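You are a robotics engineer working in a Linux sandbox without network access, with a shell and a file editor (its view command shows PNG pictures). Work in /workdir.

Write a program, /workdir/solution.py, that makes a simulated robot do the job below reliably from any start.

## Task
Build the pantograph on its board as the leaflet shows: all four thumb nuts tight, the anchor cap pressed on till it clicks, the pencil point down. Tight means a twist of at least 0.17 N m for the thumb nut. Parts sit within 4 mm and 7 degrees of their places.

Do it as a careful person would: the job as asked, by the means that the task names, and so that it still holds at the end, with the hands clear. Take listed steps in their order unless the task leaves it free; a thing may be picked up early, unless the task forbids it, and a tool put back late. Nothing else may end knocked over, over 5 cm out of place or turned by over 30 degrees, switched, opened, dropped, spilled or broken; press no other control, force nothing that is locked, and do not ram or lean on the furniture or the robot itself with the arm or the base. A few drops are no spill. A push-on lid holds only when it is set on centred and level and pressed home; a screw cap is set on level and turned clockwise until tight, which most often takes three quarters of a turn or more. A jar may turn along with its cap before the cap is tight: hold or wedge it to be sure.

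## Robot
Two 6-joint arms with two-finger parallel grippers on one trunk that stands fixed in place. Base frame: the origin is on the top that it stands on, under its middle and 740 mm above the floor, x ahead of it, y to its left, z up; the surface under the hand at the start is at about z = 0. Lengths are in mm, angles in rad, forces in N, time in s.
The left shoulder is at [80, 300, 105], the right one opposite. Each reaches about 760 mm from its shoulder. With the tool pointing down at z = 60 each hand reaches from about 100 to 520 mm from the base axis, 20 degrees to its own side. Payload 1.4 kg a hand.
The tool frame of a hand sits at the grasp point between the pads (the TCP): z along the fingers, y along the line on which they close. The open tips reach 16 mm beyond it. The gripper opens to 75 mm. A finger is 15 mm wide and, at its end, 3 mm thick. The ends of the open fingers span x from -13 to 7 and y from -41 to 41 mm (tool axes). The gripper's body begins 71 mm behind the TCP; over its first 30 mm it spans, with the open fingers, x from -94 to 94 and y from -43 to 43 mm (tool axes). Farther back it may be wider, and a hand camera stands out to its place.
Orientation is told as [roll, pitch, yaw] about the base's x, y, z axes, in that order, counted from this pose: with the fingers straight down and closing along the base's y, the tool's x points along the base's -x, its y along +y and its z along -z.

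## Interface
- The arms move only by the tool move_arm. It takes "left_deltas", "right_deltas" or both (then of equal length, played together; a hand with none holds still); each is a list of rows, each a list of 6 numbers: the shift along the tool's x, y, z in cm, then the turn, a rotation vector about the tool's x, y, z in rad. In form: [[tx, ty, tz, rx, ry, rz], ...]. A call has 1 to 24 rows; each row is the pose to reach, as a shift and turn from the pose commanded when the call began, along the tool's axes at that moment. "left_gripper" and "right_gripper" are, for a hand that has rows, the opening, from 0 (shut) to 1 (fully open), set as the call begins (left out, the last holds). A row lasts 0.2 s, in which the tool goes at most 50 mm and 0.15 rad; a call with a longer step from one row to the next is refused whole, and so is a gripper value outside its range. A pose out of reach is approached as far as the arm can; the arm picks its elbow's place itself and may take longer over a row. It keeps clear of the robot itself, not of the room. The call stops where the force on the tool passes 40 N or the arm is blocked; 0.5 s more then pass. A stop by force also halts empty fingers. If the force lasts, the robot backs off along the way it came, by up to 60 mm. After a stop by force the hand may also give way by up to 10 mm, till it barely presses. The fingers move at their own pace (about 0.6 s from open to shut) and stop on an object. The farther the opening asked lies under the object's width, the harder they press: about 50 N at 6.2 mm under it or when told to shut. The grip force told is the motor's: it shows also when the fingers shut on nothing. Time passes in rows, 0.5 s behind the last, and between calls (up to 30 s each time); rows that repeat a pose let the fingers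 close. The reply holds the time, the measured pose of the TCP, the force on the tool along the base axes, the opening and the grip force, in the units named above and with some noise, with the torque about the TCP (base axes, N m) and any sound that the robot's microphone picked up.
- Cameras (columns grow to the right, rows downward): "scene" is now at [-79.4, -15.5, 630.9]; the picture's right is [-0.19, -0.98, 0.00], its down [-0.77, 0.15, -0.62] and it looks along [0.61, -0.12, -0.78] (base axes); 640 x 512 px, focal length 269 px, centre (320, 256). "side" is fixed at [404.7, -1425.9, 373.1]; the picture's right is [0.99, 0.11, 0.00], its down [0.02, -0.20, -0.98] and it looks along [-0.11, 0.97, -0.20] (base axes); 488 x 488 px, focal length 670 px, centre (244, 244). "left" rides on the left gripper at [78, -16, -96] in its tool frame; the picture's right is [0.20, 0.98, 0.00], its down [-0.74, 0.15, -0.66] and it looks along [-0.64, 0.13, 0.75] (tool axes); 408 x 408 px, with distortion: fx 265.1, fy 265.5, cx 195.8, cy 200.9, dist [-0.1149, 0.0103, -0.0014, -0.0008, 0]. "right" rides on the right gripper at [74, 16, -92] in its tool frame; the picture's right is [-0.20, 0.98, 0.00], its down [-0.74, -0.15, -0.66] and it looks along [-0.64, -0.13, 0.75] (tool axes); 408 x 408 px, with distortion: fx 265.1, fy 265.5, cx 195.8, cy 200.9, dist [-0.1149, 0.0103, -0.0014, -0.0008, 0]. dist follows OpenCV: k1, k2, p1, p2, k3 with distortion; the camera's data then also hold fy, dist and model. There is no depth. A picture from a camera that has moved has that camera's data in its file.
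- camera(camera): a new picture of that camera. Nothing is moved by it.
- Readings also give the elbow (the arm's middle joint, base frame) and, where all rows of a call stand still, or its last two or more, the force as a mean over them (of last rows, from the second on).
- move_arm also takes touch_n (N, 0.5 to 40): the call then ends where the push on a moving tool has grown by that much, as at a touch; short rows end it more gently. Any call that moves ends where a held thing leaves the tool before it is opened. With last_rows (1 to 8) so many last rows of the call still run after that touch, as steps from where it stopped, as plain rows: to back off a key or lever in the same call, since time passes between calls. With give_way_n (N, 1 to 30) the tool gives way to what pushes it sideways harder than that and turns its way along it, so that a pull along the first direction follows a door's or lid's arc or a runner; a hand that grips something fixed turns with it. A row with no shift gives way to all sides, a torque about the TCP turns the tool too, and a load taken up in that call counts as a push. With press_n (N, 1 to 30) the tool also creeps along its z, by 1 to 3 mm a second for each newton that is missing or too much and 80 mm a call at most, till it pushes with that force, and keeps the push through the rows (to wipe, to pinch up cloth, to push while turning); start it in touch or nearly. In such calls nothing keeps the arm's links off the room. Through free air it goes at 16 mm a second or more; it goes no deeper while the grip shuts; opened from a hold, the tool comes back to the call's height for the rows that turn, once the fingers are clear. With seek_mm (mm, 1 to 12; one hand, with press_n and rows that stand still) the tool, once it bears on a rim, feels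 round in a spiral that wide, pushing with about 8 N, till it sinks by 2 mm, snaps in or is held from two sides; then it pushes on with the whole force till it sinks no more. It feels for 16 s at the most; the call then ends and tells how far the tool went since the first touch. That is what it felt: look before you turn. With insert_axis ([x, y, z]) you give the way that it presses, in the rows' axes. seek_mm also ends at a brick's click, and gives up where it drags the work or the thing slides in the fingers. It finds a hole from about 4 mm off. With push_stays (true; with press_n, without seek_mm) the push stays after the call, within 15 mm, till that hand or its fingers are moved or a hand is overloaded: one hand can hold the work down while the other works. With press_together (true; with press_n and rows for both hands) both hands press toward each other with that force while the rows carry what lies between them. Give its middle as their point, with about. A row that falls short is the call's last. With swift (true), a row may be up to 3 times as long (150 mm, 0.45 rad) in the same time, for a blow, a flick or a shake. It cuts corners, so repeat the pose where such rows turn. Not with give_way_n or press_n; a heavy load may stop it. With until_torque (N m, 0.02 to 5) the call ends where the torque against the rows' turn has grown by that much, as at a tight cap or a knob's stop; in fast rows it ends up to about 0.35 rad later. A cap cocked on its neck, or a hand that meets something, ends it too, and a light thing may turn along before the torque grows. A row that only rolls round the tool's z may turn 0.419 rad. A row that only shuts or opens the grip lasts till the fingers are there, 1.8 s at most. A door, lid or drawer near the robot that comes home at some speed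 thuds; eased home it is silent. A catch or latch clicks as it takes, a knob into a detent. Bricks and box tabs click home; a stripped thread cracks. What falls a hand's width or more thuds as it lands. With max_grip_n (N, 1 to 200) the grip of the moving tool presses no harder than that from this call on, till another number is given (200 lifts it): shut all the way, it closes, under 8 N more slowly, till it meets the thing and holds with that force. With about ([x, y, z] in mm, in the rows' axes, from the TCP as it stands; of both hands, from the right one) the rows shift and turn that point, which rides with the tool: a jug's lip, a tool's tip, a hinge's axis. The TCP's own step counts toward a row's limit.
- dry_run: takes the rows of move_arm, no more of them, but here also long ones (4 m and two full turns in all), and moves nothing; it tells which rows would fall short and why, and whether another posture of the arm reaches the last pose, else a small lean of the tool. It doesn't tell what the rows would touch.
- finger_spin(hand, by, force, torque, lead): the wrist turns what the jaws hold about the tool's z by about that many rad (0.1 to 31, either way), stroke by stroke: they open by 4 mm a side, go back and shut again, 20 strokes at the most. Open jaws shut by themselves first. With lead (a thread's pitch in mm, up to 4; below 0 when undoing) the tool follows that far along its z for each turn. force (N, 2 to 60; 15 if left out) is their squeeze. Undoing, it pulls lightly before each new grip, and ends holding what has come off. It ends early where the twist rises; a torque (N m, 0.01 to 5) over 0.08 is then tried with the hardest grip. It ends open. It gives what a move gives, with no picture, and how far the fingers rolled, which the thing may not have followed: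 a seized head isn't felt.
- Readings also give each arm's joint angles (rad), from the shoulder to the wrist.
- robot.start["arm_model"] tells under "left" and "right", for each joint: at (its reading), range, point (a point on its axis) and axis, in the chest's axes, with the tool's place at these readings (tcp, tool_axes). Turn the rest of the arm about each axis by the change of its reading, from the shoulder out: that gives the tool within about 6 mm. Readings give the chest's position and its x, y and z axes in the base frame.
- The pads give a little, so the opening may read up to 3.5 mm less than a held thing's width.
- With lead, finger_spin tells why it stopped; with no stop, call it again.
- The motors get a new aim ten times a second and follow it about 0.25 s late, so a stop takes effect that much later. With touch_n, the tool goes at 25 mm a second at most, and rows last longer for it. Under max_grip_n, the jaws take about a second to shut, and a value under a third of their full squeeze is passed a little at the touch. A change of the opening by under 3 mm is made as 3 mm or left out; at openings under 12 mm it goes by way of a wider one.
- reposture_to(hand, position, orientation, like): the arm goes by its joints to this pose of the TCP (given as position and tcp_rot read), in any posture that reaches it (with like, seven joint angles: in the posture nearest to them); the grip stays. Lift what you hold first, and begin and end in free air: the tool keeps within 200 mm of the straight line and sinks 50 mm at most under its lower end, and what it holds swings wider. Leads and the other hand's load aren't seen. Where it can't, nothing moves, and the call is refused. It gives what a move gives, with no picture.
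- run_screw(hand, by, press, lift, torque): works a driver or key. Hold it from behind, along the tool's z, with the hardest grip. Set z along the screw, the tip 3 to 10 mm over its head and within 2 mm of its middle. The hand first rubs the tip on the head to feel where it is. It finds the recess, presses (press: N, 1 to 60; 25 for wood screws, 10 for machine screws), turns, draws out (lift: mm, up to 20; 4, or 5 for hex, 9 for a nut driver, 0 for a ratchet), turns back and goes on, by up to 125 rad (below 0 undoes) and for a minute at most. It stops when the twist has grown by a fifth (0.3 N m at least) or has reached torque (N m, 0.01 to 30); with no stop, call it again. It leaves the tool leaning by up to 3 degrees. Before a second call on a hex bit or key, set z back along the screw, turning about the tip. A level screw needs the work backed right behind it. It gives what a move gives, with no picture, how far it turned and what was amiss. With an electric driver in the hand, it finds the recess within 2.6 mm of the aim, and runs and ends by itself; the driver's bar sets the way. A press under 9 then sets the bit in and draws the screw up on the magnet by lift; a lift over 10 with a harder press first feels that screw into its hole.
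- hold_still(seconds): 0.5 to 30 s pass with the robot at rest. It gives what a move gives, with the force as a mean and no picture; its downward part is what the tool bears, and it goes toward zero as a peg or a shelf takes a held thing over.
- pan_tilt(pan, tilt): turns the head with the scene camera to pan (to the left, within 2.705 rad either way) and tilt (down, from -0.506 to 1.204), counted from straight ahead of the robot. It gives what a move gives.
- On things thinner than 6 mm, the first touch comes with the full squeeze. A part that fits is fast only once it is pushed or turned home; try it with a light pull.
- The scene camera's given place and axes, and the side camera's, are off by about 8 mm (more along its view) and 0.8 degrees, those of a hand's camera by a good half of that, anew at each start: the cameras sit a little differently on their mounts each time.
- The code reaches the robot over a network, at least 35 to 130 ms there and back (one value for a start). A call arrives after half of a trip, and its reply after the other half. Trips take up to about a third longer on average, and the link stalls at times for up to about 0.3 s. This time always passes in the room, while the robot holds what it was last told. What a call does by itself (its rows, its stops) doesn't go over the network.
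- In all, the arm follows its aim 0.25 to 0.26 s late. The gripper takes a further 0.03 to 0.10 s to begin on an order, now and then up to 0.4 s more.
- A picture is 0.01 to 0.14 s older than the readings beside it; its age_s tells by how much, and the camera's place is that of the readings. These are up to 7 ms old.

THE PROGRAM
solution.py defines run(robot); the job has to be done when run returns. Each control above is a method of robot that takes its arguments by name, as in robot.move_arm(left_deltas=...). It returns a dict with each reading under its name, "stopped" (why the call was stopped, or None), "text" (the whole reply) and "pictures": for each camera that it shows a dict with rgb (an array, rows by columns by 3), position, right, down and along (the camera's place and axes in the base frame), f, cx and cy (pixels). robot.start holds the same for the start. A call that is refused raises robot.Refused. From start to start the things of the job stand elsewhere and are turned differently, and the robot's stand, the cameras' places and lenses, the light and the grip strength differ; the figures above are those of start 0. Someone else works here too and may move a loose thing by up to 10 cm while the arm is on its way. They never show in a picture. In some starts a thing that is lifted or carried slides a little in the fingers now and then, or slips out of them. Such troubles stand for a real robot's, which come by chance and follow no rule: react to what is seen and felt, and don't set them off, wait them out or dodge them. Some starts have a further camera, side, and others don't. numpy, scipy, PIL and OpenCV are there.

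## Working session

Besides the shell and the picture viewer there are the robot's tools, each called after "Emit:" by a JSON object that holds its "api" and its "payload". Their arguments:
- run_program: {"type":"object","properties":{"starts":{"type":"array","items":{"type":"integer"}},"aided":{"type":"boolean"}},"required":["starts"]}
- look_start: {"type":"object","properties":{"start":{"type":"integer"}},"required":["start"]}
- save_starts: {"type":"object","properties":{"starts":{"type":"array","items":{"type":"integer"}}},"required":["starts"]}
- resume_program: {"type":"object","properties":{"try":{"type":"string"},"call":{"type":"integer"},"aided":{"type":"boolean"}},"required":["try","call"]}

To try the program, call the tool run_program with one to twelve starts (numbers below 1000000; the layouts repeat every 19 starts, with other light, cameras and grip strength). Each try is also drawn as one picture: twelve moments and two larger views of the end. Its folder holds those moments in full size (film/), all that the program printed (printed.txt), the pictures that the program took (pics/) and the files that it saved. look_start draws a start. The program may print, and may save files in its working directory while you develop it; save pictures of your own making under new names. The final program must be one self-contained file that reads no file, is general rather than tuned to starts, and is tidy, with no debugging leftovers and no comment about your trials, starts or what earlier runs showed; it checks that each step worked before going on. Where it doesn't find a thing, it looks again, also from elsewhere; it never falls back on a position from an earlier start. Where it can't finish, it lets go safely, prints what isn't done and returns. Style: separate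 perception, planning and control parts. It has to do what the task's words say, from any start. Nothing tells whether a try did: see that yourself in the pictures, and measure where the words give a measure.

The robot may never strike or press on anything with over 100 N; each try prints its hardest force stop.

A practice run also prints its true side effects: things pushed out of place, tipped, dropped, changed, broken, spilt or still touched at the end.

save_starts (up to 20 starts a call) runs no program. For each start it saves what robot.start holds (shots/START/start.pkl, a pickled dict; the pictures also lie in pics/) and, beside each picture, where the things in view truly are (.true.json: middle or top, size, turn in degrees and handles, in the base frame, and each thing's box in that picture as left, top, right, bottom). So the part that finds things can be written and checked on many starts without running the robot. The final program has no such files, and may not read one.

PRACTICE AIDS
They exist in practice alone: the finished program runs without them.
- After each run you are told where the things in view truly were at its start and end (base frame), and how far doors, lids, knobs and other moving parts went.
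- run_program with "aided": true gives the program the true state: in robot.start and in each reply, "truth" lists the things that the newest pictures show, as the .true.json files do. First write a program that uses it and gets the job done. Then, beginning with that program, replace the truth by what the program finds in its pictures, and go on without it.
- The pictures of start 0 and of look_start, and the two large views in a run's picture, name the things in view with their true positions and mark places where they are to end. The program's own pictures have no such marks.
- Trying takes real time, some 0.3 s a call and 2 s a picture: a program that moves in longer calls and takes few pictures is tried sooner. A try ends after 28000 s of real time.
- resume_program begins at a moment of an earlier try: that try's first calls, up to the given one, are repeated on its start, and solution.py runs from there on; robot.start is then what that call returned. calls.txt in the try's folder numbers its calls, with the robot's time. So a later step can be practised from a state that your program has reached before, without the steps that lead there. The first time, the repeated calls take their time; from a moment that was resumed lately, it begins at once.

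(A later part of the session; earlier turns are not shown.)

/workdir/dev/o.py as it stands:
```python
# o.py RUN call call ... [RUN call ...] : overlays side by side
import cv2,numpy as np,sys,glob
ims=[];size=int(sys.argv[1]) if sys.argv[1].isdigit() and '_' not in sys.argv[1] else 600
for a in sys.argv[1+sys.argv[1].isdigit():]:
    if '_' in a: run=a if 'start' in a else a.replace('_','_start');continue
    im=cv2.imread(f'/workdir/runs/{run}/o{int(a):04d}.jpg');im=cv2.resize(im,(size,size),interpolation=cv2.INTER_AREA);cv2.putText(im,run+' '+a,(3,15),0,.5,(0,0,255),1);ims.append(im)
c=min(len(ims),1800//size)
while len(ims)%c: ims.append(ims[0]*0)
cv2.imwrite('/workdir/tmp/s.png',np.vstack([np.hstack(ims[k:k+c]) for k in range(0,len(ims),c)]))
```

```bash
cd /workdir/dev; grep -n "PUSH\|PLAN thumb\|PLAN anchor\|Setback\|MISHAP\|ADOPTED thumb" ../runs/045_start79/log.txt | cut -c1-260 | tail -40; cat insp.py | head -60; cat lib.py | head -60
```

```text
411: 732.6 c411 ADOPTED thumb nut true-est [-0.5 -0.3] low 18.0/18.0 tilt 0/0
412: 732.6 c411 PLAN thumb nut cost 8.0 take 0.3 direct inf right relay grip [ 0.  0. 19.] lean -0 q [ 0.07  0.32  0.24 -0.52  0.03 -0.04] [ 1.24  0.27  0.36 -0.61  0.04  0.1 ]
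432: 777.6 c436 ADOPTED thumb nut true-est [-0.5  0.5] low 0.0/-0.0 tilt 0/0
433: 777.6 c436 PLAN thumb nut cost 2.4 take 0.6 direct 2.4 left final grip [ 1.25  0.   19.59] lean 6 q [-1.32  0.59 -0.09 -0.41 -0.04  0.03] [ 0.26 -0.19  0.68 -0.45 -0.11  1.12]
546:1179.8 c629 ADOPTED thumb nut true-est [ 0.1 -0. ] low 18.0/18.0 tilt 0/0
547:1179.8 c629 PLAN thumb nut cost 4.1 take 2.0 direct 4.1 left final grip [ 2.49  0.   20.  ] lean 12 q [-1.32  0.86 -0.6  -0.33  0.16 -1.8 ] [ 0.01  0.17  0.37 -0.43 -0.21  1.11]
659:1568.7 c813 ADOPTED thumb nut true-est [-0.2 -0.9] low 18.0/18.0 tilt 0/0
660:1568.7 c813 PLAN thumb nut cost 2.0 take 0.3 direct 2.0 left final grip [ 0.  0. 19.] lean -0 q [-1.11  0.62 -0.23 -0.4  -0.04 -0.19] [-0.45 -0.05  0.55 -0.5  -0.03  1.3 ]
768:1936.5 c990 ADOPTED thumb nut true-est [0.2 2.6] low -6.0/-1.3 tilt 52/58
769:1936.5 c990 PUSH thumb nut cost 13.1 right width 0 from [ 208.96 -271.18   11.29] tip [-26.81   3.49   6.  ] z [-0.4  -0.08 -0.91] by [ 28.15 -10.37   0.  ]
777:1971.2 c1007 ADOPTED thumb nut true-est [-2.   2.8] low -6.0/-0.6 tilt 38/37
783:1991.1 c1014 ADOPTED thumb nut true-est [-0.7  2.1] low -6.0/0.6 tilt 38/38
789:2012.8 c1021 ADOPTED thumb nut true-est [-1.1  2.9] low -6.0/-0.4 tilt 38/35
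795:2033.2 c1028 ADOPTED thumb nut true-est [-1.   2.5] low -6.0/-0.5 tilt 38/38
801:2055.7 c1035 ADOPTED thumb nut true-est [-1.1  3.1] low -6.0/-1.1 tilt 38/36
807:2075.7 c1042 ADOPTED thumb nut true-est [-1.2  2.8] low -6.0/-1.0 tilt 38/38
813:2097.3 c1049 ADOPTED thumb nut true-est [-2.   2.9] low -6.0/-0.9 tilt 38/31
exec(open('lib.py').read())
import re
def inspections(run,names):
    """(name, [look calls], truth text) of each finished inspection in a run's log"""
    out=[];calls=[]
    for line in open(f'/workdir/runs/{run}/log.txt'):
        m=re.match(r'\s*[\d.]+ c(\d+)\s+(\w+)',line)
        if not m: continue
        if m[2]=='guesses': calls.append(int(m[1]))
        if m[2]=='ADOPTED':
            n=[n for n in names if n in line]
            if n: out.append((n[0],calls[-2:],line.strip()))
            calls=[]
    return out
class Replay(Bench):
    def __init__(s,l):
        s.world,s.view=rebuild(l);B=s.world.bodies
        s.world.covariance=np.zeros((6*len(B),)*2)
        g=lambda n:[b for b in B if b.name==n][0]
        s.board,s.rack,s.tray,s.leaflet,s.stand=map(g,('pantograph board','bar board','pivot board','leaflet','stand'));s.boards=[s.board,s.rack,s.tray]
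        s.parts=[b for b in B if b.name in KINDS];s.seated=[p for p in s.parts if p.parent is s.board and p.known];s.hands=[]
    def show(s,l,but=None):
        W,v=rebuild(l)
        for a,b in zip(s.world.bodies,W.bodies):
            if a is not but: a.pose=b.pose;a.parent=s.world.bodies[W.bodies.index(b.parent)] if b.parent else None
        s.view=View(s.world,s.world.bodies[l['cam']],picture_of(l))
def replay(run,name,calls,L):
    b=Replay(L[calls[0]]);cs=sorted(L);nxt=[L[c] for c in cs if c>calls[1]]
    if not nxt: return None
    ks=[k for k,p in enumerate(b.world.bodies) if p.name==name and L[calls[0]]['bodies'][k][1] is None and L[calls[1]]['bodies'][k][1] is not None]
    if not ks: return None
    part=b.world.bodies[ks[0]];place=place_of(L[calls[1]]['bodies'][ks[0]][1]);sg=b.sight(part,place)
    if sg is None: return None
    G=b.weed(b.guesses(part,sg),12);views=[b.view,[g.pose for g in G]];b.show(L[calls[1]],part);G=b.weed(G,12)
    return b,part,G
_T=Terrain
def Terrain(world,spared=()): return _T(world,list(spared)+[b for b in world.bodies if b.name in('finger','palm')])
import glob,pickle,sys,time
for f in sorted(glob.glob('/workdir/src/[a-y]_*.py')): exec(compile(open(f).read(),f,'exec'))
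np.set_printoptions(precision=2,suppress=True,linewidth=200)
def cam_pose(c):
    T=shift(*c['position']);R=np.array([c['right'],c['down'],c['along']]).T;u,_,vt=np.linalg.svd(R);T[:3,:3]=u@vt;return T
def draw(view,items,scale=2,rot=True,gamma=.8):
    im=(255*(((view.image-10)/255).clip(0,1))**gamma).astype(np.uint8)[...,::-1]
    im=cv2.resize(im,None,fx=scale,fy=scale,interpolation=cv2.INTER_CUBIC)
    for body,pose in items:
        o=Outline(view,body,pose)
        if len(o.points)<1: continue
        seen,found,off,n=o.measure(pose,2);px=o.trace(pose)[0]
        for p,s,f,d in zip(px,seen,found,off):
            if s: cv2.circle(im,tuple((((p+.5)*scale-.5)*8).round().astype(int).tolist()),8,(0,255,0) if f and abs(d)<.9 else (0,0,255),-1,shift=3)
    return im[::-1,::-1].copy() if rot and im.shape[0]==im.shape[1] else im
def grid(ims,cols,out='/workdir/tmp/s.png'):
    H=max(i.shape[0] for i in ims);W=max(i.shape[1] for i in ims);rows=(len(ims)+cols-1)//cols
    S=np.zeros((rows*H,cols*W,3),np.uint8)
    for k,i in enumerate(ims): S[k//cols*H:k//cols*H+i.shape[0],k%cols*W:k%cols*W+i.shape[1]]=i
    cv2.imwrite(out,S)
def label(im,t): cv2.putText(im,t,(3,13),0,.45,(0,0,255),1);return im
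class ShapeStats:
    """per-solid shift and stretch (mm at the solid's rim) that the pictures ask for; the pose per picture is free within cov"""
    def __init__(s): s.d={}
    def add(s,view,body,pose,cov,reach=3,key=None,skip_resting=True):
        o=Outline(view,body,pose)
        if len(o.points)<6: return
        seen,found,off,n=o.measure(pose,reach);M=np.einsum('ni,nij->nj',n,o.motion(pose));ns=len(body.solids)
        A=np.zeros((len(off),ns*6))
        for i,so in enumerate(o.dev[0]):
            k=body.solids.index(so);half=np.maximum(np.ptp(so.vertices,axis=0)/2,1e-3)
            A[i,6*k:6*k+3]=M[i,:3];A[i,6*k+3:6*k+6]=M[i,:3]*(o.points[i]-so.middle)/half
            if so.flat: A[i,6*k+2]=A[i,6*k+5]=0
        ok=found&~(o.dev[1]&skip_resting)
        s.d.setdefault(key or body.name,(body,[]))[1].append((A[ok],M[ok],off[ok],cov))
    def report(s):
        for name,(body,L) in s.d.items():
            x=np.zeros(L[0][0].shape[1]);ps=[np.zeros(6) for _ in L]
            for sc in(2,1,.7,.5,.5):
                H=np.eye(len(x))*4;g=np.zeros(len(x));rs=[];st=[]
                for (A,M,off,cov),p in zip(L,ps):
                    r=off-A@x-M@p;w=1/(1+(r/sc)**2)/.5**2;rs.append(r)
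                    Hi=np.linalg.inv(M.T@(M*w[:,None])+np.linalg.inv(cov+np.eye(6)*1e-10));Bm=A.T@(M*w[:,None])
                    H+=A.T@(A*w[:,None])-Bm@Hi@Bm.T;g+=A.T@(w*off)-Bm@Hi@(M.T@(w*off));st.append((Hi,w))
                x=np.linalg.solve(H,g);ps=[Hi@(M.T@(w*(off-A@x))) for (A,M,off,cov),(Hi,w) in zip(L,st)]
            AA=np.vstack([l[0] for l in L]);r=np.concatenate(rs);print(name,len(L),'pictures')
            for k,so in enumerate(body.solids):
                m=np.abs(AA[:,6*k:6*k+3]).sum(1)>0
                if m.sum()>10: print('  ',k,MATERIALS[so.material],so.middle.round(1),'n',m.sum(),'shift',x[6*k:6*k+3],'grow',x[6*k+3:6*k+6],'mad %.2f'%np.median(np.abs(r[m])))
exec(compile(open('/workdir/dev/hooks.py').read(),'hooks','exec'))
import json
def load_state(path): return _load(path)
def _load(path):
    u=_U(open(path,'rb'));u.robot=None;return u.load()[0]
def load_pic(run,call,cam):
    f=glob.glob(f'/workdir/runs/{run}/pics/*{call:03d}_{cam}.png')[0];p=json.load(open(f[:-4]+'.json'));p['rgb']=cv2.imread(f)[...,::-1].copy();return p
_PICS={}
def looks(run): return {l['call']:dict(l,run=run) for l in pickle.load(open(f'/workdir/runs/{run}/looks.pkl','rb'))}
def picture_of(l):
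    if l['run'] not in _PICS:
```

```bash
cd /workdir; cat src/b_shapes.py
```

```text
# ======================================================================================================
# What the things look like: convex solids with a colour each
# ======================================================================================================

# Lightness, redness and yellowness, as logarithms against the grey of the table. Brass may glare and show white.
TONES = {
    'table': (0, 0, 0), 'walnut': (0, 0.27, 0.22), 'walnut pocket': (-0.6, 0.27, 0.22), 'ring': (0, 0.72, 0.15),
    'pine': (0.3, 0.12, 0.22), 'pine pocket': (-0.1, 0.14, 0.25), 'beech': (0.25, 0.24, 0.24),
    'hole': (-0.8, 0.25, 0.3), 'brass': (-0.1, 0.22, 0.85), 'bore': (-0.8, 0.4, 0.85), 'black': (-0.9, 0, 0),
    'red': (-0.4, 0.85, 0.05), 'blue': (-0.3, -0.65, -0.4), 'steel': (0, 0, 0), 'paper': (0.8, 0, 0),
    'gripper': (-0.7, 0, 0),
}
MATERIALS = list(TONES)
TONE_TABLE = np.array([TONES[name] for name in MATERIALS], float)
GLARE_TABLE = np.array([(0.7, 0, 0.22) if name == 'brass' else TONES[name] for name in MATERIALS], float)
TONE_OF_RGB = np.array([[1 / 3, 1 / 3, 1 / 3], [1, -1, 0], [0, 1, -1]])
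TONE_TRUST = np.array([0.3, 1.0, 1.0])

BOARD_TOP, POCKET_FLOOR = 20.0, 11.0
PINE_TOP = 18.0
HEAD_HEIGHT, PIVOT_HEIGHT = 18.0, 42.0
SEAT = POCKET_FLOOR + HEAD_HEIGHT
BAR_PITCH, BAR_WIDTH, BAR_THICKNESS = 95.0, 22.0, 8.0
NUT_RADIUS, NUT_HEIGHT, NUT_COLLAR = 12.5, 14.0, 5.0
CAP_RADIUS, CAP_HEIGHT = 9.0, 18.0
PENCIL_RADIUS, PENCIL_LENGTH = 5.5, 80.0
ANCHOR_TOP = 46.0
RAIL_TOP = 26.0

# The joints of the linkage on the board: x runs along its long side to the right, y away from the robot.
HALF = BAR_PITCH / np.sqrt(2)
SITES = {'left': (-HALF, 5), 'top': (0, 5 + HALF), 'right': (HALF, 5), 'tracer': (0, 5 - HALF),
         'anchor': (-2 * HALF, 5 - HALF), 'pencil': (2 * HALF, 5 - HALF)}
JOINT_SITES = ('left', 'top', 'right', 'tracer')
TRAY_POCKETS = [(x, 5) for x in (-84, -28, 28, 84)]
TRAY_PEGS = [(x, -70) for x in (-84, -28, 28, 84)] + [(-28, 76)]
TUBE_SITE, TUBE_FLOOR, TUBE_TOP = (28, 76), 4.0, 40.0


class Solid:
    """A convex solid, with points along its edges. weight tells how well its outline can be measured."""

    def __init__(self, vertices, material, step=2.0, weight=1.0, flat=False):
        self.vertices = np.array(vertices, float)
        self.material, self.weight, self.flat = MATERIALS.index(material), weight, flat
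        hull = ConvexHull(self.vertices)
        self.planes = hull.equations[np.unique(hull.equations.round(3) + 0.0, axis=0, return_index=True)[1]]
        self.middle = (self.vertices.min(0) + self.vertices.max(0)) / 2
        self.radius = np.linalg.norm(self.vertices - self.middle, axis=1).max()
        rows = []
        for face, neighbours in enumerate(hull.neighbors):
            for corner, other in enumerate(neighbours):
                first, second = hull.equations[[face, other], :3]
                if other > face and first @ second < 1 - 1e-7:
                    a, b = self.vertices[np.delete(hull.simplices[face], corner)]
                    length = np.linalg.norm(b - a)
                    count = max(1, round(length / step)) if length > 0.3 else 0
                    rows += [(a + (b - a) * (k + 0.5) / count, (b - a) / length, first, second) for k in range(count)]
        self.edges = np.array(rows)
        self.triangles = self.vertices[hull.simplices]


def skin_of(solids, step):
    """Points all over the solids, about a step apart."""
    points = []
    for a, b, c in np.vstack([solid.triangles for solid in solids]):
        count = int(max(np.linalg.norm([b - a, c - a, c - b], axis=1)) / step * 1.5) + 1
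        points += [a + (b - a) * i / count + (c - a) * j / count for i in range(count + 1) for j in range(count + 1 - i)]
    points = np.array(points)[np.unique(np.round(np.array(points) / step), axis=0, return_index=True)[1]]
    return np.vstack([points] + [solid.vertices for solid in solids])


def ring(radius, z, sides=24, at=(0, 0), phase=0.0):
    angles = phase + np.arange(sides) * 2 * np.pi / sides
    return np.c_[at[0] + radius * np.cos(angles), at[1] + radius * np.sin(angles), np.full(sides, z)]


def lathe(profile, material, sides=24, at=(0, 0), phase=0.0, **options):
    return Solid(np.vstack([ring(radius, z, sides, at, phase) for radius, z in profile]), material, **options)


def spot(radius, z, material, sides=16, at=(0, 0), phase=0.0, layer=1, **options):
    """A mark on a flat face."""
    return lathe([(radius, z - 0.03 * layer), (radius, z + 0.03 * layer)], material, sides, at, phase, flat=True,
                 **options)


def box(xs, ys, zs, material, **options):
    return Solid(list(itertools.product(xs, ys, zs)), material, **options)


def hex_pocket(at, top, material):
    return spot(10.6, top, material, 6, at, 30 * DEG, layer=3, weight=0)


def board_solids():
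    tracer, anchor = SITES['tracer'], SITES['anchor']
    return [box((-165.2, 165.2), (-105.2, 105.2), (0, BOARD_TOP), 'walnut', step=7),
            box((94.0, 160.6), (-99.5, -28.95), (BOARD_TOP - 0.1, BOARD_TOP + 0.1), 'paper', step=7, flat=True),
            spot(17.1, BOARD_TOP, 'ring', 32, tracer, step=4), spot(13.45, BOARD_TOP, 'walnut', 32, tracer, layer=2, step=4),
            lathe([(12.8, BOARD_TOP), (12.8, 22), (9, 25)], 'brass', 24, anchor, weight=0),
            lathe([(9, 25), (9, SEAT)], 'brass', 24, anchor, weight=0),
            lathe([(2.9, SEAT), (2.9, ANCHOR_TOP - 1.5), (2, ANCHOR_TOP)], 'brass', 12, anchor, weight=0),
            *[hex_pocket(SITES[site], BOARD_TOP, 'walnut pocket') for site in JOINT_SITES]]


def tray_solids():
    """The board that the small parts come on."""
    return [box((-120, 120), (-110, 110), (0, PINE_TOP), 'pine', step=7),
            lathe([(9.5, PINE_TOP), (9.5, TUBE_TOP)], 'pine', 12, TUBE_SITE, weight=0),
            *[lathe([(2.5, PINE_TOP), (2.5, 24)], 'pine', 6, site, weight=0) for site in TRAY_PEGS],
            *[hex_pocket(site, PINE_TOP, 'pine pocket') for site in TRAY_POCKETS]]


def rack_solids():
    """The board that the bars come on."""
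    return [box((-120, 120), (-110, 110), (0, PINE_TOP), 'pine', step=7),
            *[box((x - 4, x + 4), (-100, 100), (PINE_TOP, RAIL_TOP), 'pine', step=7, weight=0) for x in (-35, 35)]]


def leaflet_solids():
    """It leans back on its lower edge."""
    return [Solid([(x, y + thickness, z) for x in (-210, 210) for y, z in ((0, 0), (143, 265)) for thickness in (0, 3)],
                  'paper', step=12)]


def stand_solids():
    """The head's mast and the arms' feet, and their plates with the room that the robot keeps round them."""
    feet = [arm_base(hand)[:2] for hand in HANDS]
    return [lathe([(70, 0), (70, 60)], 'gripper', 12, (-30, 0), step=50, weight=0),
            lathe([(40, 0), (40, 400)], 'gripper', 12, (-50, 0), step=50, weight=0),
            *[lathe([(56, 0), (56, 110)], 'gripper', 12, foot, step=50, weight=0) for foot in feet],
            *[box((x - 57, x + 57), (y - 165, y + 165), (0, 27), 'gripper', step=50, weight=0) for x, y in feet]]


def pivot_solids(material):
    return [lathe([(9.15, 0.1), (9.15, HEAD_HEIGHT - 0.4)], material, 6, phase=30 * DEG),
            lathe([(2.9, HEAD_HEIGHT - 1), (2.9, PIVOT_HEIGHT - 12)], 'steel', 12, weight=0),
            lathe([(2.9, PIVOT_HEIGHT - 12), (2.9, PIVOT_HEIGHT - 1), (2.2, PIVOT_HEIGHT)], 'steel', 12, weight=0.4)]


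def nut_solids():
    """A disc on a narrow collar."""
    return [lathe([(12.1, NUT_COLLAR), (12.1, NUT_HEIGHT)], 'brass', 32),
            lathe([(6, 0), (6, NUT_COLLAR)], 'brass', 16),
            spot(3.0, NUT_HEIGHT, 'bore', 12), spot(3.0, 0, 'bore', 12)]


def cap_solids():
    return [lathe([(8.7, 0), (8.7, 15), (6.2, 16.8), (2, CAP_HEIGHT)], 'blue'), spot(3.0, 0, 'hole', 12, weight=0.5)]


def pencil_solids():
    return [lathe([(5.2, 12), (5.2, PENCIL_LENGTH - 1), (4.2, PENCIL_LENGTH)], 'black', step=3),
            lathe([(0.5, 0), (5.2, 12)], 'beech', 12, weight=0),
            lathe([(5.3, 61), (5.3, 64)], 'brass', 24, weight=0.5)]


def bar_solids(holes, socket=None):
    ends = [min(holes), max(holes) if socket is None else socket]
    solids = [Solid(np.vstack([ring(BAR_WIDTH / 2, z, 20, (x, 0), 9 * DEG) for x in ends for z in (0, BAR_THICKNESS)]),
                    'beech', step=4)]
    solids += [spot(3.7, z, 'hole', at=(x, 0)) for x in holes for z in (0, BAR_THICKNESS)]
    if socket is not None:
        solids += [lathe([(10.5, BAR_THICKNESS), (10.5, 22)], 'brass', at=(socket, 0), step=3),
                   spot(6.0, 22, 'hole', at=(socket, 0), weight=0)]
    return solids


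# Four sections of a finger from its tip up, in tool axes with the jaws shut.
FINGER = np.array([[(6.5, 0, 13.85), (6.5, 2.6, 13.85), (-5.8, 0, 13.85), (-5.8, 1.5, 13.85)],
                   [(6.8, 0.66, -13.4), (6.8, 7.3, -13.4), (-33.4, 0.7, -19.05), (-33.4, 6, -19.05)],
                   [(6.9, 2.5, -45.4), (6.9, 20.6, -45.4), (-74.3, 1.55, -42.6), (-74.3, 23.2, -42.6)],
                   [(8, 2.5, -64), (8, 30, -64), (-76, 1.55, -64), (-76, 33, -64)]])


def finger_solids(side):
    sections = FINGER * [1, side, 1]
    return [Solid(np.vstack(sections[k:k + 2]), 'gripper', step=step, weight=weight)
            for k, step, weight in ((0, 1.5, 1), (1, 3, 1), (2, 8, 0))]


def palm_solids():
    return [box((-94, 8), (-55, 55), (-100, -64), 'gripper', step=10, weight=0)]


def housing_solids():
    """The gripper's body with its camera, and the wrist, for keeping clear."""
    return [box((-94, 96), (-45, 45), (-125, -70), 'gripper', step=50, weight=0),
            box((-85, 8), (-50, 50), (-85, -62), 'gripper', step=50, weight=0),
            box((-86, -2), (-42, 42), (-250, -125), 'gripper', step=50, weight=0)]


class Kind:
    """What parts of one sort have in common. The first solid is the one that it is known by. turns is how many equal
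    ways it can stand (0: round), rests are the tilts in degrees that it stays lying at, and zone tells where it is
    gripped: for a bar the places along it, else from what height to what height."""

    def __init__(self, solids, turns, width, rests, zone):
        self.solids, self.turns, self.width, self.rests, self.zone = solids, turns, width, rests, zone
        self.is_bar, self.is_pivot = width == BAR_WIDTH, turns == 6
        self.middle = solids[0].middle
        self.colours = list(dict.fromkeys(MATERIALS[solid.material] for solid in solids if solid.weight == 1 and not solid.flat))
        self.skin = skin_of([solid for solid in solids if not solid.flat], 5)
        self.equals = np.array([turn(Z * 2 * np.pi * k / (turns or 24)) for k in range(turns or 24)])

    def lying(self, attitude):
        """The pose with this attitude in which the part touches the plane z = 0 with its middle over the origin."""
        x, y, _ = attitude[:3, :3] @ self.middle
        return shift(-x, -y, -(self.skin @ attitude[2, :3]).min()) @ attitude


KINDS = {
    'black pivot': Kind(pivot_solids('black'), 6, 6, (0, 90), (HEAD_HEIGHT + 2, None)),
    'tracer pivot': Kind(pivot_solids('red'), 6, 6, (0, 90), (HEAD_HEIGHT + 2, None)),
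    'plain long bar': Kind(bar_solids((-95, 0, 95)), 2, BAR_WIDTH, (0,), (0, -18, 18, -55, 55, -72, 72)),
    'socket bar': Kind(bar_solids((-95, 0), 95), 1, BAR_WIDTH, (0,), (18, 0, 55, -18, -55, -70)),
    'short bar': Kind(bar_solids((-47.5, 47.5)), 2, BAR_WIDTH, (0,), (0, -15, 15)),
    'thumb nut': Kind(nut_solids(), 0, 2 * NUT_RADIUS, (0, 90, 180), (3.0, NUT_HEIGHT - 1.8)),
    'anchor cap': Kind(cap_solids(), 0, 2 * CAP_RADIUS, (0, 90), (3.5, CAP_HEIGHT - 2)),
    'pencil': Kind(pencil_solids(), 0, 2 * PENCIL_RADIUS, (90,), (60.0, None)),
}
```

```bash
cd /workdir/dev; python o.py 408 045_start79 989 990 1006 1007; ls ../runs/045_start79 | head -5; ls ../runs/045_start79/film | head -20; sed -n 1,200p ../src/e_finding.py | grep -n "class Terrain" 
```

```text
calls.txt
film
film.png
log.txt
looks.pkl
00_0s.png
01_58s.png
02_120s.png
03_202s.png
04_308s.png
05_475s.png
06_778s.png
07_964s.png
08_1188s.png
09_1470s.png
10_1814s.png
11_2113s.png
7:class Terrain:[ WARN:0@0.013] global loadsave.cpp:275 findDecoder imread_('/workdir/runs/045_start79/o0989.jpg'): can't open/read file: check file path/integrity
Traceback (most recent call last):
  File "/workdir/dev/o.py", line 6, in <module>
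    im=cv2.imread(f'/workdir/runs/{run}/o{int(a):04d}.jpg');im=cv2.resize(im,(size,size),interpolation=cv2.INTER_AREA);cv2.putText(im,run+' '+a,(3,15),0,.5,(0,0,255),1);ims.append(im)
                                                               ~~~~~~~~~~^^^^^^^^^^^^^^^^^^^^^^^^^^^^^^^^^^^^^^^^^^^^^
cv2.error: OpenCV(4.12.0) /io/opencv/modules/imgproc/src/resize.cpp:4208: error: (-215:Assertion failed) !ssize.empty() in function 'resize'
```

```bash
cd /workdir; cat src/e_finding.py
```

```text
# ======================================================================================================
# Perception: the height of things, and finding them by their colours
# ======================================================================================================

class Terrain:
    """The height of all that stands on the table, but for some bodies, on a grid."""
    CORNER, CELL, SHAPE = np.array([-300.0, -900.0]), 1.5, np.array([760, 1200])
    REACHES = (1.5, 4.5, 9.0, 18.0)
    DEPTHS = {'pine pocket': 5.0, 'walnut pocket': BOARD_TOP - POCKET_FLOOR}

    def __init__(self, world, spared=()):
        self.heights = np.zeros(self.SHAPE, np.float32)
        for body in world.bodies:
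            if body.known and body not in spared and not any(body.rides_on(arm) for arm in world.arms.values()):
                for solid in body.solids:
                    self.add(solid, world.pose(body))
        sizes = [2 * round(reach / self.CELL) + 1 for reach in self.REACHES]
        self.widened = [cv2.dilate(self.heights, cv2.getStructuringElement(cv2.MORPH_ELLIPSE, (size, size))).ravel()
                        for size in sizes]

    def add(self, solid, pose):
        depth = self.DEPTHS.get(MATERIALS[solid.material])
        corners = (carry(pose, solid.vertices)[:, :2] - self.CORNER) / self.CELL
        low, high = np.clip([corners.min(0), corners.max(0) + 2], 0, self.SHAPE).astype(int)
        if (solid.flat and not depth) or (high <= low).any():
            return
        inside = np.zeros(high - low, np.uint8)
        cv2.fillConvexPoly(inside, cv2.convexHull(((corners - low)[:, ::-1] * 8).round().astype(np.int32)), 1, shift=3)
        cells = np.argwhere(inside) + low
        planes = solid.planes @ inverse(pose)
        planes = planes[planes[:, 2] > 0.1]
        tops = (-((cells * self.CELL + self.CORNER) @ planes[:, :2].T + planes[:, 3]) / planes[:, 2]).min(1)
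        self.heights[tuple(cells.T)] = tops - depth if depth else np.maximum(self.heights[tuple(cells.T)], tops)

    def cells(self, points):
        rows, columns = (((points[..., k] - self.CORNER[k]) / self.CELL + 0.5).astype(np.int32).clip(0, self.SHAPE[k] - 1)
                         for k in (0, 1))
        return rows * int(self.SHAPE[1]) + columns

    def under(self, points):
        return self.heights.ravel()[self.cells(points)]

    def gap(self, poses, points, enough):
        """For each pose, about how near these points that ride with it come to anything, up to enough."""
        gaps = []
        for batch in np.array_split(poses.astype(np.float32), len(poses) // 200 + 1):
            placed = (batch[:, :3, :3] @ points.T.astype(np.float32) + batch[:, :3, 3:]).transpose(0, 2, 1)
            cells = self.cells(placed)
            gaps.append(np.min([np.maximum((placed[..., 2] - widened[cells]).min(1), inner)
                                for inner, widened in zip((-np.inf,) + self.REACHES, self.widened) if inner < enough], 0))
        return np.minimum(np.concatenate(gaps), enough)


# The tones that the materials have from above, against the table, and how much they vary. Sheen makes them
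# lighter and paler at once.
COLOURS = {'table': ((-0.1, 0, 0), (0.3, 0.035, 0.045)), 'paper': ((0.4, 0, 0), (0.2, 0.035, 0.045)),
           'walnut': ((-0.55, 0.275, 0.23), (0.22, 0.04, 0.055)), 'pine': ((-0.1, 0.125, 0.22), (0.32, 0.028, 0.05)),
           'beech': ((-0.25, 0.215, 0.29), (0.3, 0.034, 0.045)), 'brass': ((-0.65, 0.27, 0.78), (0.4, 0.09, 0.2)),
           'black': ((-1.35, 0.08, 0.09), (0.33, 0.09, 0.13)), 'red': ((-0.9, 0.78, 0.15), (0.37, 0.18, 0.15)),
           'blue': ((-0.6, -0.45, -0.35), (0.4, 0.18, 0.13))}
WHITENING = np.linalg.cholesky(np.linalg.inv([[1, -0.35, -0.3], [-0.35, 1, 0.65], [-0.3, 0.65, 1]]))
LOOK_ALIKES = {'red': ['ring'], 'black': ['walnut pocket', 'gripper']}


class Colours:
    """Tells for each pixel of a view how much it looks like each material, from -0.5 to 1."""

    def __init__(self, view):
        self.view, world = view, view.world
        self.blocked = view.hidden | view.cover([body for body in world.bodies if body.known and body.name in
                                                 ('stand', 'leaflet')], 2) | self.arms()
        tones = view.tones - self.grey()
        self.distances = {name: self.distance(tones - mean, sigma) for name, (mean, sigma) in COLOURS.items()}

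    def distance(self, difference, sigma):
        """How unlike a material the pixels are. A channel that is clipped may truly be as much brighter as suits it."""
        misfit, axes = difference / sigma @ WHITENING, TONE_OF_RGB.T / sigma @ WHITENING
        some = self.view.clipped.any(-1)
        least, free, more = misfit[some], self.view.clipped[some], np.zeros((some.sum(), 3))
        for k in [0, 1, 2] * 6:
            more[:, k] = np.maximum(more[:, k] - (least + more @ axes) @ axes[k] / (axes[k] @ axes[k]), 0) * free[:, k]
        misfit[some] += more @ axes
        return np.square(misfit).sum(-1) / 2 + np.log(sigma).sum()

    def arms(self):
        view, mask = self.view, np.zeros(self.view.image.shape[:2], np.uint8)
        for hand, arm in view.world.arms.items():
            if not view.camera.rides_on(arm):
                balls = [(*place_of(pose), radius) for pose, radius in zip(links(hand, arm.joints), (45, 42, 55, 50, 50))]
                balls += [(*carry(arm.tool(), (0, 0, -95)), 105), (*carry(arm.tool(), (0, 0, 0)), 48)]
                for ball in np.vstack([np.linspace(a, b, 10) for a, b in zip(balls, balls[1:])]):
                    point = carry(inverse(view.world.pose(view.camera)), ball[:3])
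                    if point[2] > max(ball[3], 0.4 * np.linalg.norm(point)):
                        radius = view.focal[0] * ball[3] * np.linalg.norm(point) ** 0.5 / point[2] ** 1.5
                        cv2.circle(mask, view.project(point).round().astype(int).tolist(), int(radius), 1, -1)
        return mask > 0

    def grey(self):
        """The tone that the table has in this picture, judged from the surfaces that are known."""
        view = self.view
        pixels = np.argwhere(~self.blocked[::8, ::8]) * 8
        rays = view.rays(pixels[:, ::-1].astype(float))
        depth, _, material = view.cast(rays, view.placed())
        x, y, _ = carry(view.world.pose(view.camera), rays * depth[:, None]).T
        far = 450 if all(body.known for body in view.world.bodies if 'board' in body.name) else 165
        names = np.array(MATERIALS)[material]
        sure = np.isin(names, ('walnut', 'pine')) | ((names == 'table') & (x > 0) & (x < far) & (np.abs(y) < 420))
        if sure.sum() < 20:
            names[:], sure[:] = 'table', True
        index = tuple(pixels[sure].T)
        greys, true = view.tones[index] - [COLOURS[name][0] for name in names[sure]], ~view.clipped[index].any(-1)
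        return np.r_[np.median(greys[:, 0]), np.median(greys[true | (true.sum() < 10), 1:], 0)]

    def evidence(self, *names):
        own, other = (np.min([distance for name, distance in self.distances.items() if (name in names) == wanted], 0)
                      for wanted in (True, False))
        return np.where(self.blocked, 0, np.clip((other - own) / 1.5, -0.5, 1)).astype(np.float32)

    def unexplained(self, part):
        """The evidence for each of a part's colours, less what other known things account for."""
        others, found = [body for body in self.view.world.bodies if body.known and body is not part], {}
        for colour in part.kind.colours:
            alike = [MATERIALS.index(name) for name in [colour] + LOOK_ALIKES.get(colour, [])]
            evidence = self.evidence(colour)
            unsure = {'brass': self.view.glare, 'beech': self.view.clipped.any(-1)}.get(colour, False)
            evidence[unsure & (evidence < 0)] = 0
            found[colour] = np.where(self.view.cover(others, 2, alike), np.minimum(evidence, -0.1), evidence)
        return found


def likeness(view, evidence, part, pose):
    """How well the part, in a pose from the camera, covers its colours in the view and nothing else: 1 at best, and
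    not a number where the view cannot tell."""
    reach = 2 * int(6 * view.focal[0] / max(np.linalg.norm(place_of(pose)), 100)) + 1
    whole, scores = view.silhouette([(solid, pose) for solid in part.solids], 0), []
    if whole.sum() < 8:
        return np.nan
    rays = view.rays(np.argwhere(whole)[:, ::-1].astype(float))
    depth, _, material = view.cast(rays, [(part, pose)])
    free = view.cast(rays, view.placed(but=part))[0] > depth - 3
    for colour, image in evidence.items():
        own, mask = material == MATERIALS.index(colour), np.zeros(whole.shape, np.uint8)
        mask[whole] = own
        values = image[whole][own & free]
        if np.count_nonzero(values) > max(8, 0.3 * own.sum()):
            close = image[cv2.dilate(mask, np.ones((reach, reach))) > 0]
            scores.append(values.sum() / max(np.maximum(close, 0).sum(), np.abs(values).sum()))
    return np.mean(scores) if scores else np.nan


def end_patches(part):
    """Spots on a bar near its two ends, and spots beyond them."""
    half = part.solids[0].vertices[:, 0].max()
    return np.array([ring(5, BAR_THICKNESS, 8, (side * (half + beyond), 0)) for beyond in (-35, 30) for side in (-1, 1)])


def ends_seen(view, evidence, part, pose):
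    """Tells bars apart by their length: for each end patch, 1 if the view agrees, -1 if not, 0 if it cannot tell."""
    if not part.kind.is_bar:
        return np.ones(4)
    pixels = view.project(carry(pose, end_patches(part)))
    wood = np.max(list(evidence.values()), 0)[view.index(pixels)] * view.inside(pixels)
    there, absent = wood.mean(1) > 0.4, wood.mean(1) < np.array([-0.25, -0.25, 0, 0])
    return np.where((wood != 0).all(1), (1 * there - absent) * [1, 1, -1, -1], 0)


def plausibility(view, evidence, part, pose):
    """The likeness, less for a bar whose ends are not seen, and none for one of the wrong length."""
    ends = ends_seen(view, evidence, part, pose)
    return likeness(view, evidence, part, pose) * (0.6 + 0.1 * ends.sum()) * (ends.min() >= 0)


def face_seen(view, nut, pose):
    """Tells a nut's faces apart: the flat one is evenly lit, the one with the collar is not. From -1 to 1 as the view
    disagrees or agrees with the pose; 0 if it cannot tell."""
    facing = unit(place_of(inverse(pose)) - nut.kind.middle)[2]
    points = np.vstack([ring(radius, NUT_HEIGHT if facing > 0 else NUT_COLLAR - 1.5) for radius in range(5, 10)])
    spots, others = carry(pose, points), view.placed(but=nut)
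    pixels = view.project(spots)
    free = view.shows(pixels) & (view.cast(unit(spots), others)[0] > np.linalg.norm(spots, axis=1) - 1)
    if abs(facing) < 0.5 or free.mean() < 0.95 or view.glare[view.index(pixels)].mean() > 0.3:
        return 0.0
    soft = cv2.GaussianBlur(view.tones[..., 0], (0, 0), 0.8)
    lightness = cv2.remap(soft, pixels[None].astype(np.float32), None, cv2.INTER_LINEAR)[0]
    smooth = np.c_[points[:, :2], np.ones(len(points)), np.hypot(*points[:, :2].T)]
    unevenness = np.std(lightness - smooth @ np.linalg.lstsq(smooth, lightness, rcond=None)[0])
    return -np.sign(facing) * np.clip(np.log(unevenness / 0.05 + 1e-3), -1, 1)


def sightings(view, evidence, footprint, height, yaws, cell, count):
    """Lays the evidence flat at a height and gives the best (score, pose) matches of a convex footprint in it."""
    grid = np.stack([*np.meshgrid(np.arange(-40, 660, cell), np.arange(-620, 700, cell), indexing='ij')], -1)
    points = carry(inverse(view.world.pose(view.camera)) @ shift(0, 0, height), np.pad(grid, ((0, 0), (0, 0), (0, 1))))
    pixels = np.where(points[..., 2:] > 0.3 * np.linalg.norm(points, axis=-1, keepdims=True), view.project(points), -9)
    flat = cv2.remap(evidence, pixels.astype(np.float32), None, cv2.INTER_LINEAR)
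    rim = int(np.ceil(9 / cell))
    half = int(np.linalg.norm(footprint[:, :2], axis=1).max() / cell) + rim + 3
    scores = []
    for yaw in yaws:
        shape = np.zeros((2 * half + 1,) * 2, np.uint8)
        corners = (carry(turn(Z * yaw), footprint)[:, 1::-1] / cell + half) * 8
        cv2.fillConvexPoly(shape, cv2.convexHull(corners.round().astype(np.int32)), 1, shift=3)
        inner, outer = (cv2.dilate(shape, cv2.getStructuringElement(cv2.MORPH_ELLIPSE, (2 * k + 1,) * 2)) for k in (1, 1 + rim))
        inside, around = (cv2.filter2D(image, -1, mask / mask.sum(), borderType=cv2.BORDER_CONSTANT)
                          for image, mask in ((flat, shape), (np.maximum(flat, 0), outer - inner)))
        scores.append(inside - 0.8 * around)
    reachable = np.min([apart(grid, arm_base(hand)) for hand in HANDS], 0) < 560
    score, which, found = np.where(reachable, np.max(scores, 0), -1), np.argmax(scores, 0), []
    for _ in range(count):
        best = np.unravel_index(score.argmax(), score.shape)
        pose = shift(*grid[best], height) @ turn(Z * yaws[which[best]])
        found.append((score[best], pose))
        score[(np.abs((grid - grid[best]) @ pose[:2, :2]) < np.maximum(0.8 * np.ptp(footprint[:, :2], axis=0), 20)).all(-1)] = -1
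    return found


def part_sightings(view, evidence, part, count):
    """The (score, pose) pairs of where a view shows something like the part; each lies on the ray to its middle."""
    kind = part.kind
    footprint = carry(kind.lying(turn(Y * kind.rests[0] * DEG)), kind.solids[0].vertices)
    long = np.ptp(footprint[:, 0]) > 40
    found = sightings(view, np.max(list(evidence.values()), 0), footprint * [1, 0.9, 1] if long else footprint * 0.8,
                      25, np.arange(0, 180, 4 if long else 180) * DEG, 2.5, count)
    return [(score, pose) for score, pose in found if score > (0.12 if long else 0.2)]


def attitudes(kind, yaw):
    """The ways that a part may lie, the usual ones first, each with whether that is a flat and steady one."""
    if kind.is_bar:
        return [(turn(Z * (yaw + half)), steady) for steady in (True, False) for half in (0, np.pi)[:3 - kind.turns]]
    if 0 not in kind.rests:
        return [(turn(Z * (yaw + half)) @ turn(Y * 90 * DEG), steady) for steady in (True, False) for half in (0, np.pi)]
    ways = [(turn(Y * tilt * DEG) @ turn(Z * yaw * DEG), True) for tilt in kind.rests if tilt != 90
            for yaw in ((0, 20, 40) if kind.turns else (0,))]
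    leaning = [(90, 12, True), (25, 6, False), (52, 8, False), (120, 8, False)]
    return ways + [(turn(Z * 2 * np.pi * k / count) @ turn(Y * tilt * DEG), steady)
                   for tilt, count, steady in leaning for k in range(count)]


def resting_poses(terrain, kind, eye, sighting, attitude):
    """The poses with this attitude, borne by the terrain, whose middle lies on the ray from the eye to a sighting.
    A bar that fits nowhere is taken to lie where it fits best."""
    lying, ray, ways = kind.lying(attitude), place_of(sighting) - eye, []
    least_borne, most_blocked = (0.04, 0.03) if kind.is_bar else (0.3, 0.45)
    around = terrain.under(place_of(sighting) + np.vstack([ring(radius, 0) for radius in range(0, 49, 8)]))
    for level in np.unique(around[around < 60].round()):
        x, y, _ = eye + ray * (level + carry(lying, kind.middle)[2] - eye[2]) / ray[2]
        pose = shift(x, y, level) @ lying
        skin = carry(pose, kind.skin)
        heights = terrain.under(skin) - level
        borne, blocked = np.mean(np.abs(heights[skin[:, 2] < level + 1.5]) < 1.5), np.mean(heights > 1.5)
        ways.append((max(least_borne - borne, blocked - most_blocked), pose))
    ways.sort(key=lambda way: way[0])
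    return [pose for rank, (misfit, pose) in enumerate(ways) if misfit < 0 or (kind.is_bar and ways[0][0] >= 0 and rank < 2)]


def sliding(pose, distance, angle, lift=0.02, tilt=1e-4, point=(0, 0, 0)):
    """The covariance, in a body's own axes, of its moving about on a level top."""
    axes = adjoint(shift(*point) @ inverse(pose) @ shift(*place_of(pose)))
    return axes @ spread(distance, distance, lift, tilt, tilt, angle) @ axes.T


class Guess:
    """A way that a part may lie, with its pose counted from a nearby body, and how well views bear it out."""

    def __init__(self, world, part, near, pose, steady):
        self.part, self.near, self.steady, self.scores, self.ends = part, near, steady, [], np.zeros(4)
        self.first = self.pose = inverse(world.pose(near)) @ pose
        self.covariance = self.doubt(pose)

    def doubt(self, pose):
        kind = self.part.kind
        return sliding(pose, *((5, 0.05) if kind.is_bar else (3, 0.25)),
                       *((0.4, 0.005) if self.steady else (4, 0.1) if kind.is_bar else (2, 0.2)), kind.middle)

    @property
    def score(self):
        standing = self.part.kind.is_pivot and tilt_of(self.first) < 0.1
        lifted = abs(carry(self.pose, self.part.kind.middle)[2] - carry(self.first, self.part.kind.middle)[2])
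        return (np.mean(self.scores) + self.steady * (0.06 - 0.02 * np.clip(lifted - 1.5, 0, 5)) + 0.06 * standing
                - 0.5 * (self.ends.min() < 0))

    def test(self, view, evidence):
        """Fits the guess to one more view and scores its outline and its colours; False if it is not in view."""
        frame, covariance = view.pose_of(self.near), self.covariance + spread(*[0.6] * 3, *[0.005] * 3)
        fit = track(view, self.part, frame @ self.pose, covariance)
        if fit.information is None:
            return False
        self.pose = inverse(frame) @ fit.pose
        self.covariance = np.linalg.inv(np.linalg.inv(covariance) + 0.5 * fit.information)
        self.ends += ends_seen(view, evidence, self.part, fit.pose)
        self.scores.append(0.5 * (fit.quality + np.nan_to_num(likeness(view, evidence, self.part, fit.pose), nan=0.4)))
        if self.part.name == 'thumb nut':
            self.scores[-1] += 0.15 * min(face_seen(view, self.part, fit.pose), 0)
        self.dev = getattr(self, 'dev', []) + [(round(fit.quality, 2), round(float(2 * self.scores[-1] - fit.quality), 2))]  # DEV
        return True

    def settled(self):
        """The fitted pose; for a steady one, with the height and the tilt that it must have."""
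        if not self.steady:
            return self.pose
        before, after = (carry(pose, self.part.kind.middle) for pose in (self.first, self.pose))
        return shift(*(after - before)[:2]) @ about(before, turn(Z * yaw_of(self.pose @ inverse(self.first)))) @ self.first
```

```bash
cd /workdir/dev; ls ../runs/045_start79/o09[89]* ../runs/045_start79/o10[01]*; python o.py 408 045_start79 986 990 1003 1007 2>&1 | tail -1
```

```text
../runs/045_start79/o0980.jpg
../runs/045_start79/o0987.jpg
../runs/045_start79/o0990.jpg
../runs/045_start79/o0992.jpg
../runs/045_start79/o0994.jpg
../runs/045_start79/o0996.jpg
../runs/045_start79/o1004.jpg
../runs/045_start79/o1007.jpg
../runs/045_start79/o1011.jpg
../runs/045_start79/o1014.jpg
../runs/045_start79/o1018.jpg
```

```bash
cd /workdir/dev; python o.py 408 045_start79 987 990 996 1004 1007 1014 2>&1 | tail -1; ls -la ../tmp/s.png
```

```text
-rw-r--r-- 1 agent agent 1032530 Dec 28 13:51 ../tmp/s.png
```

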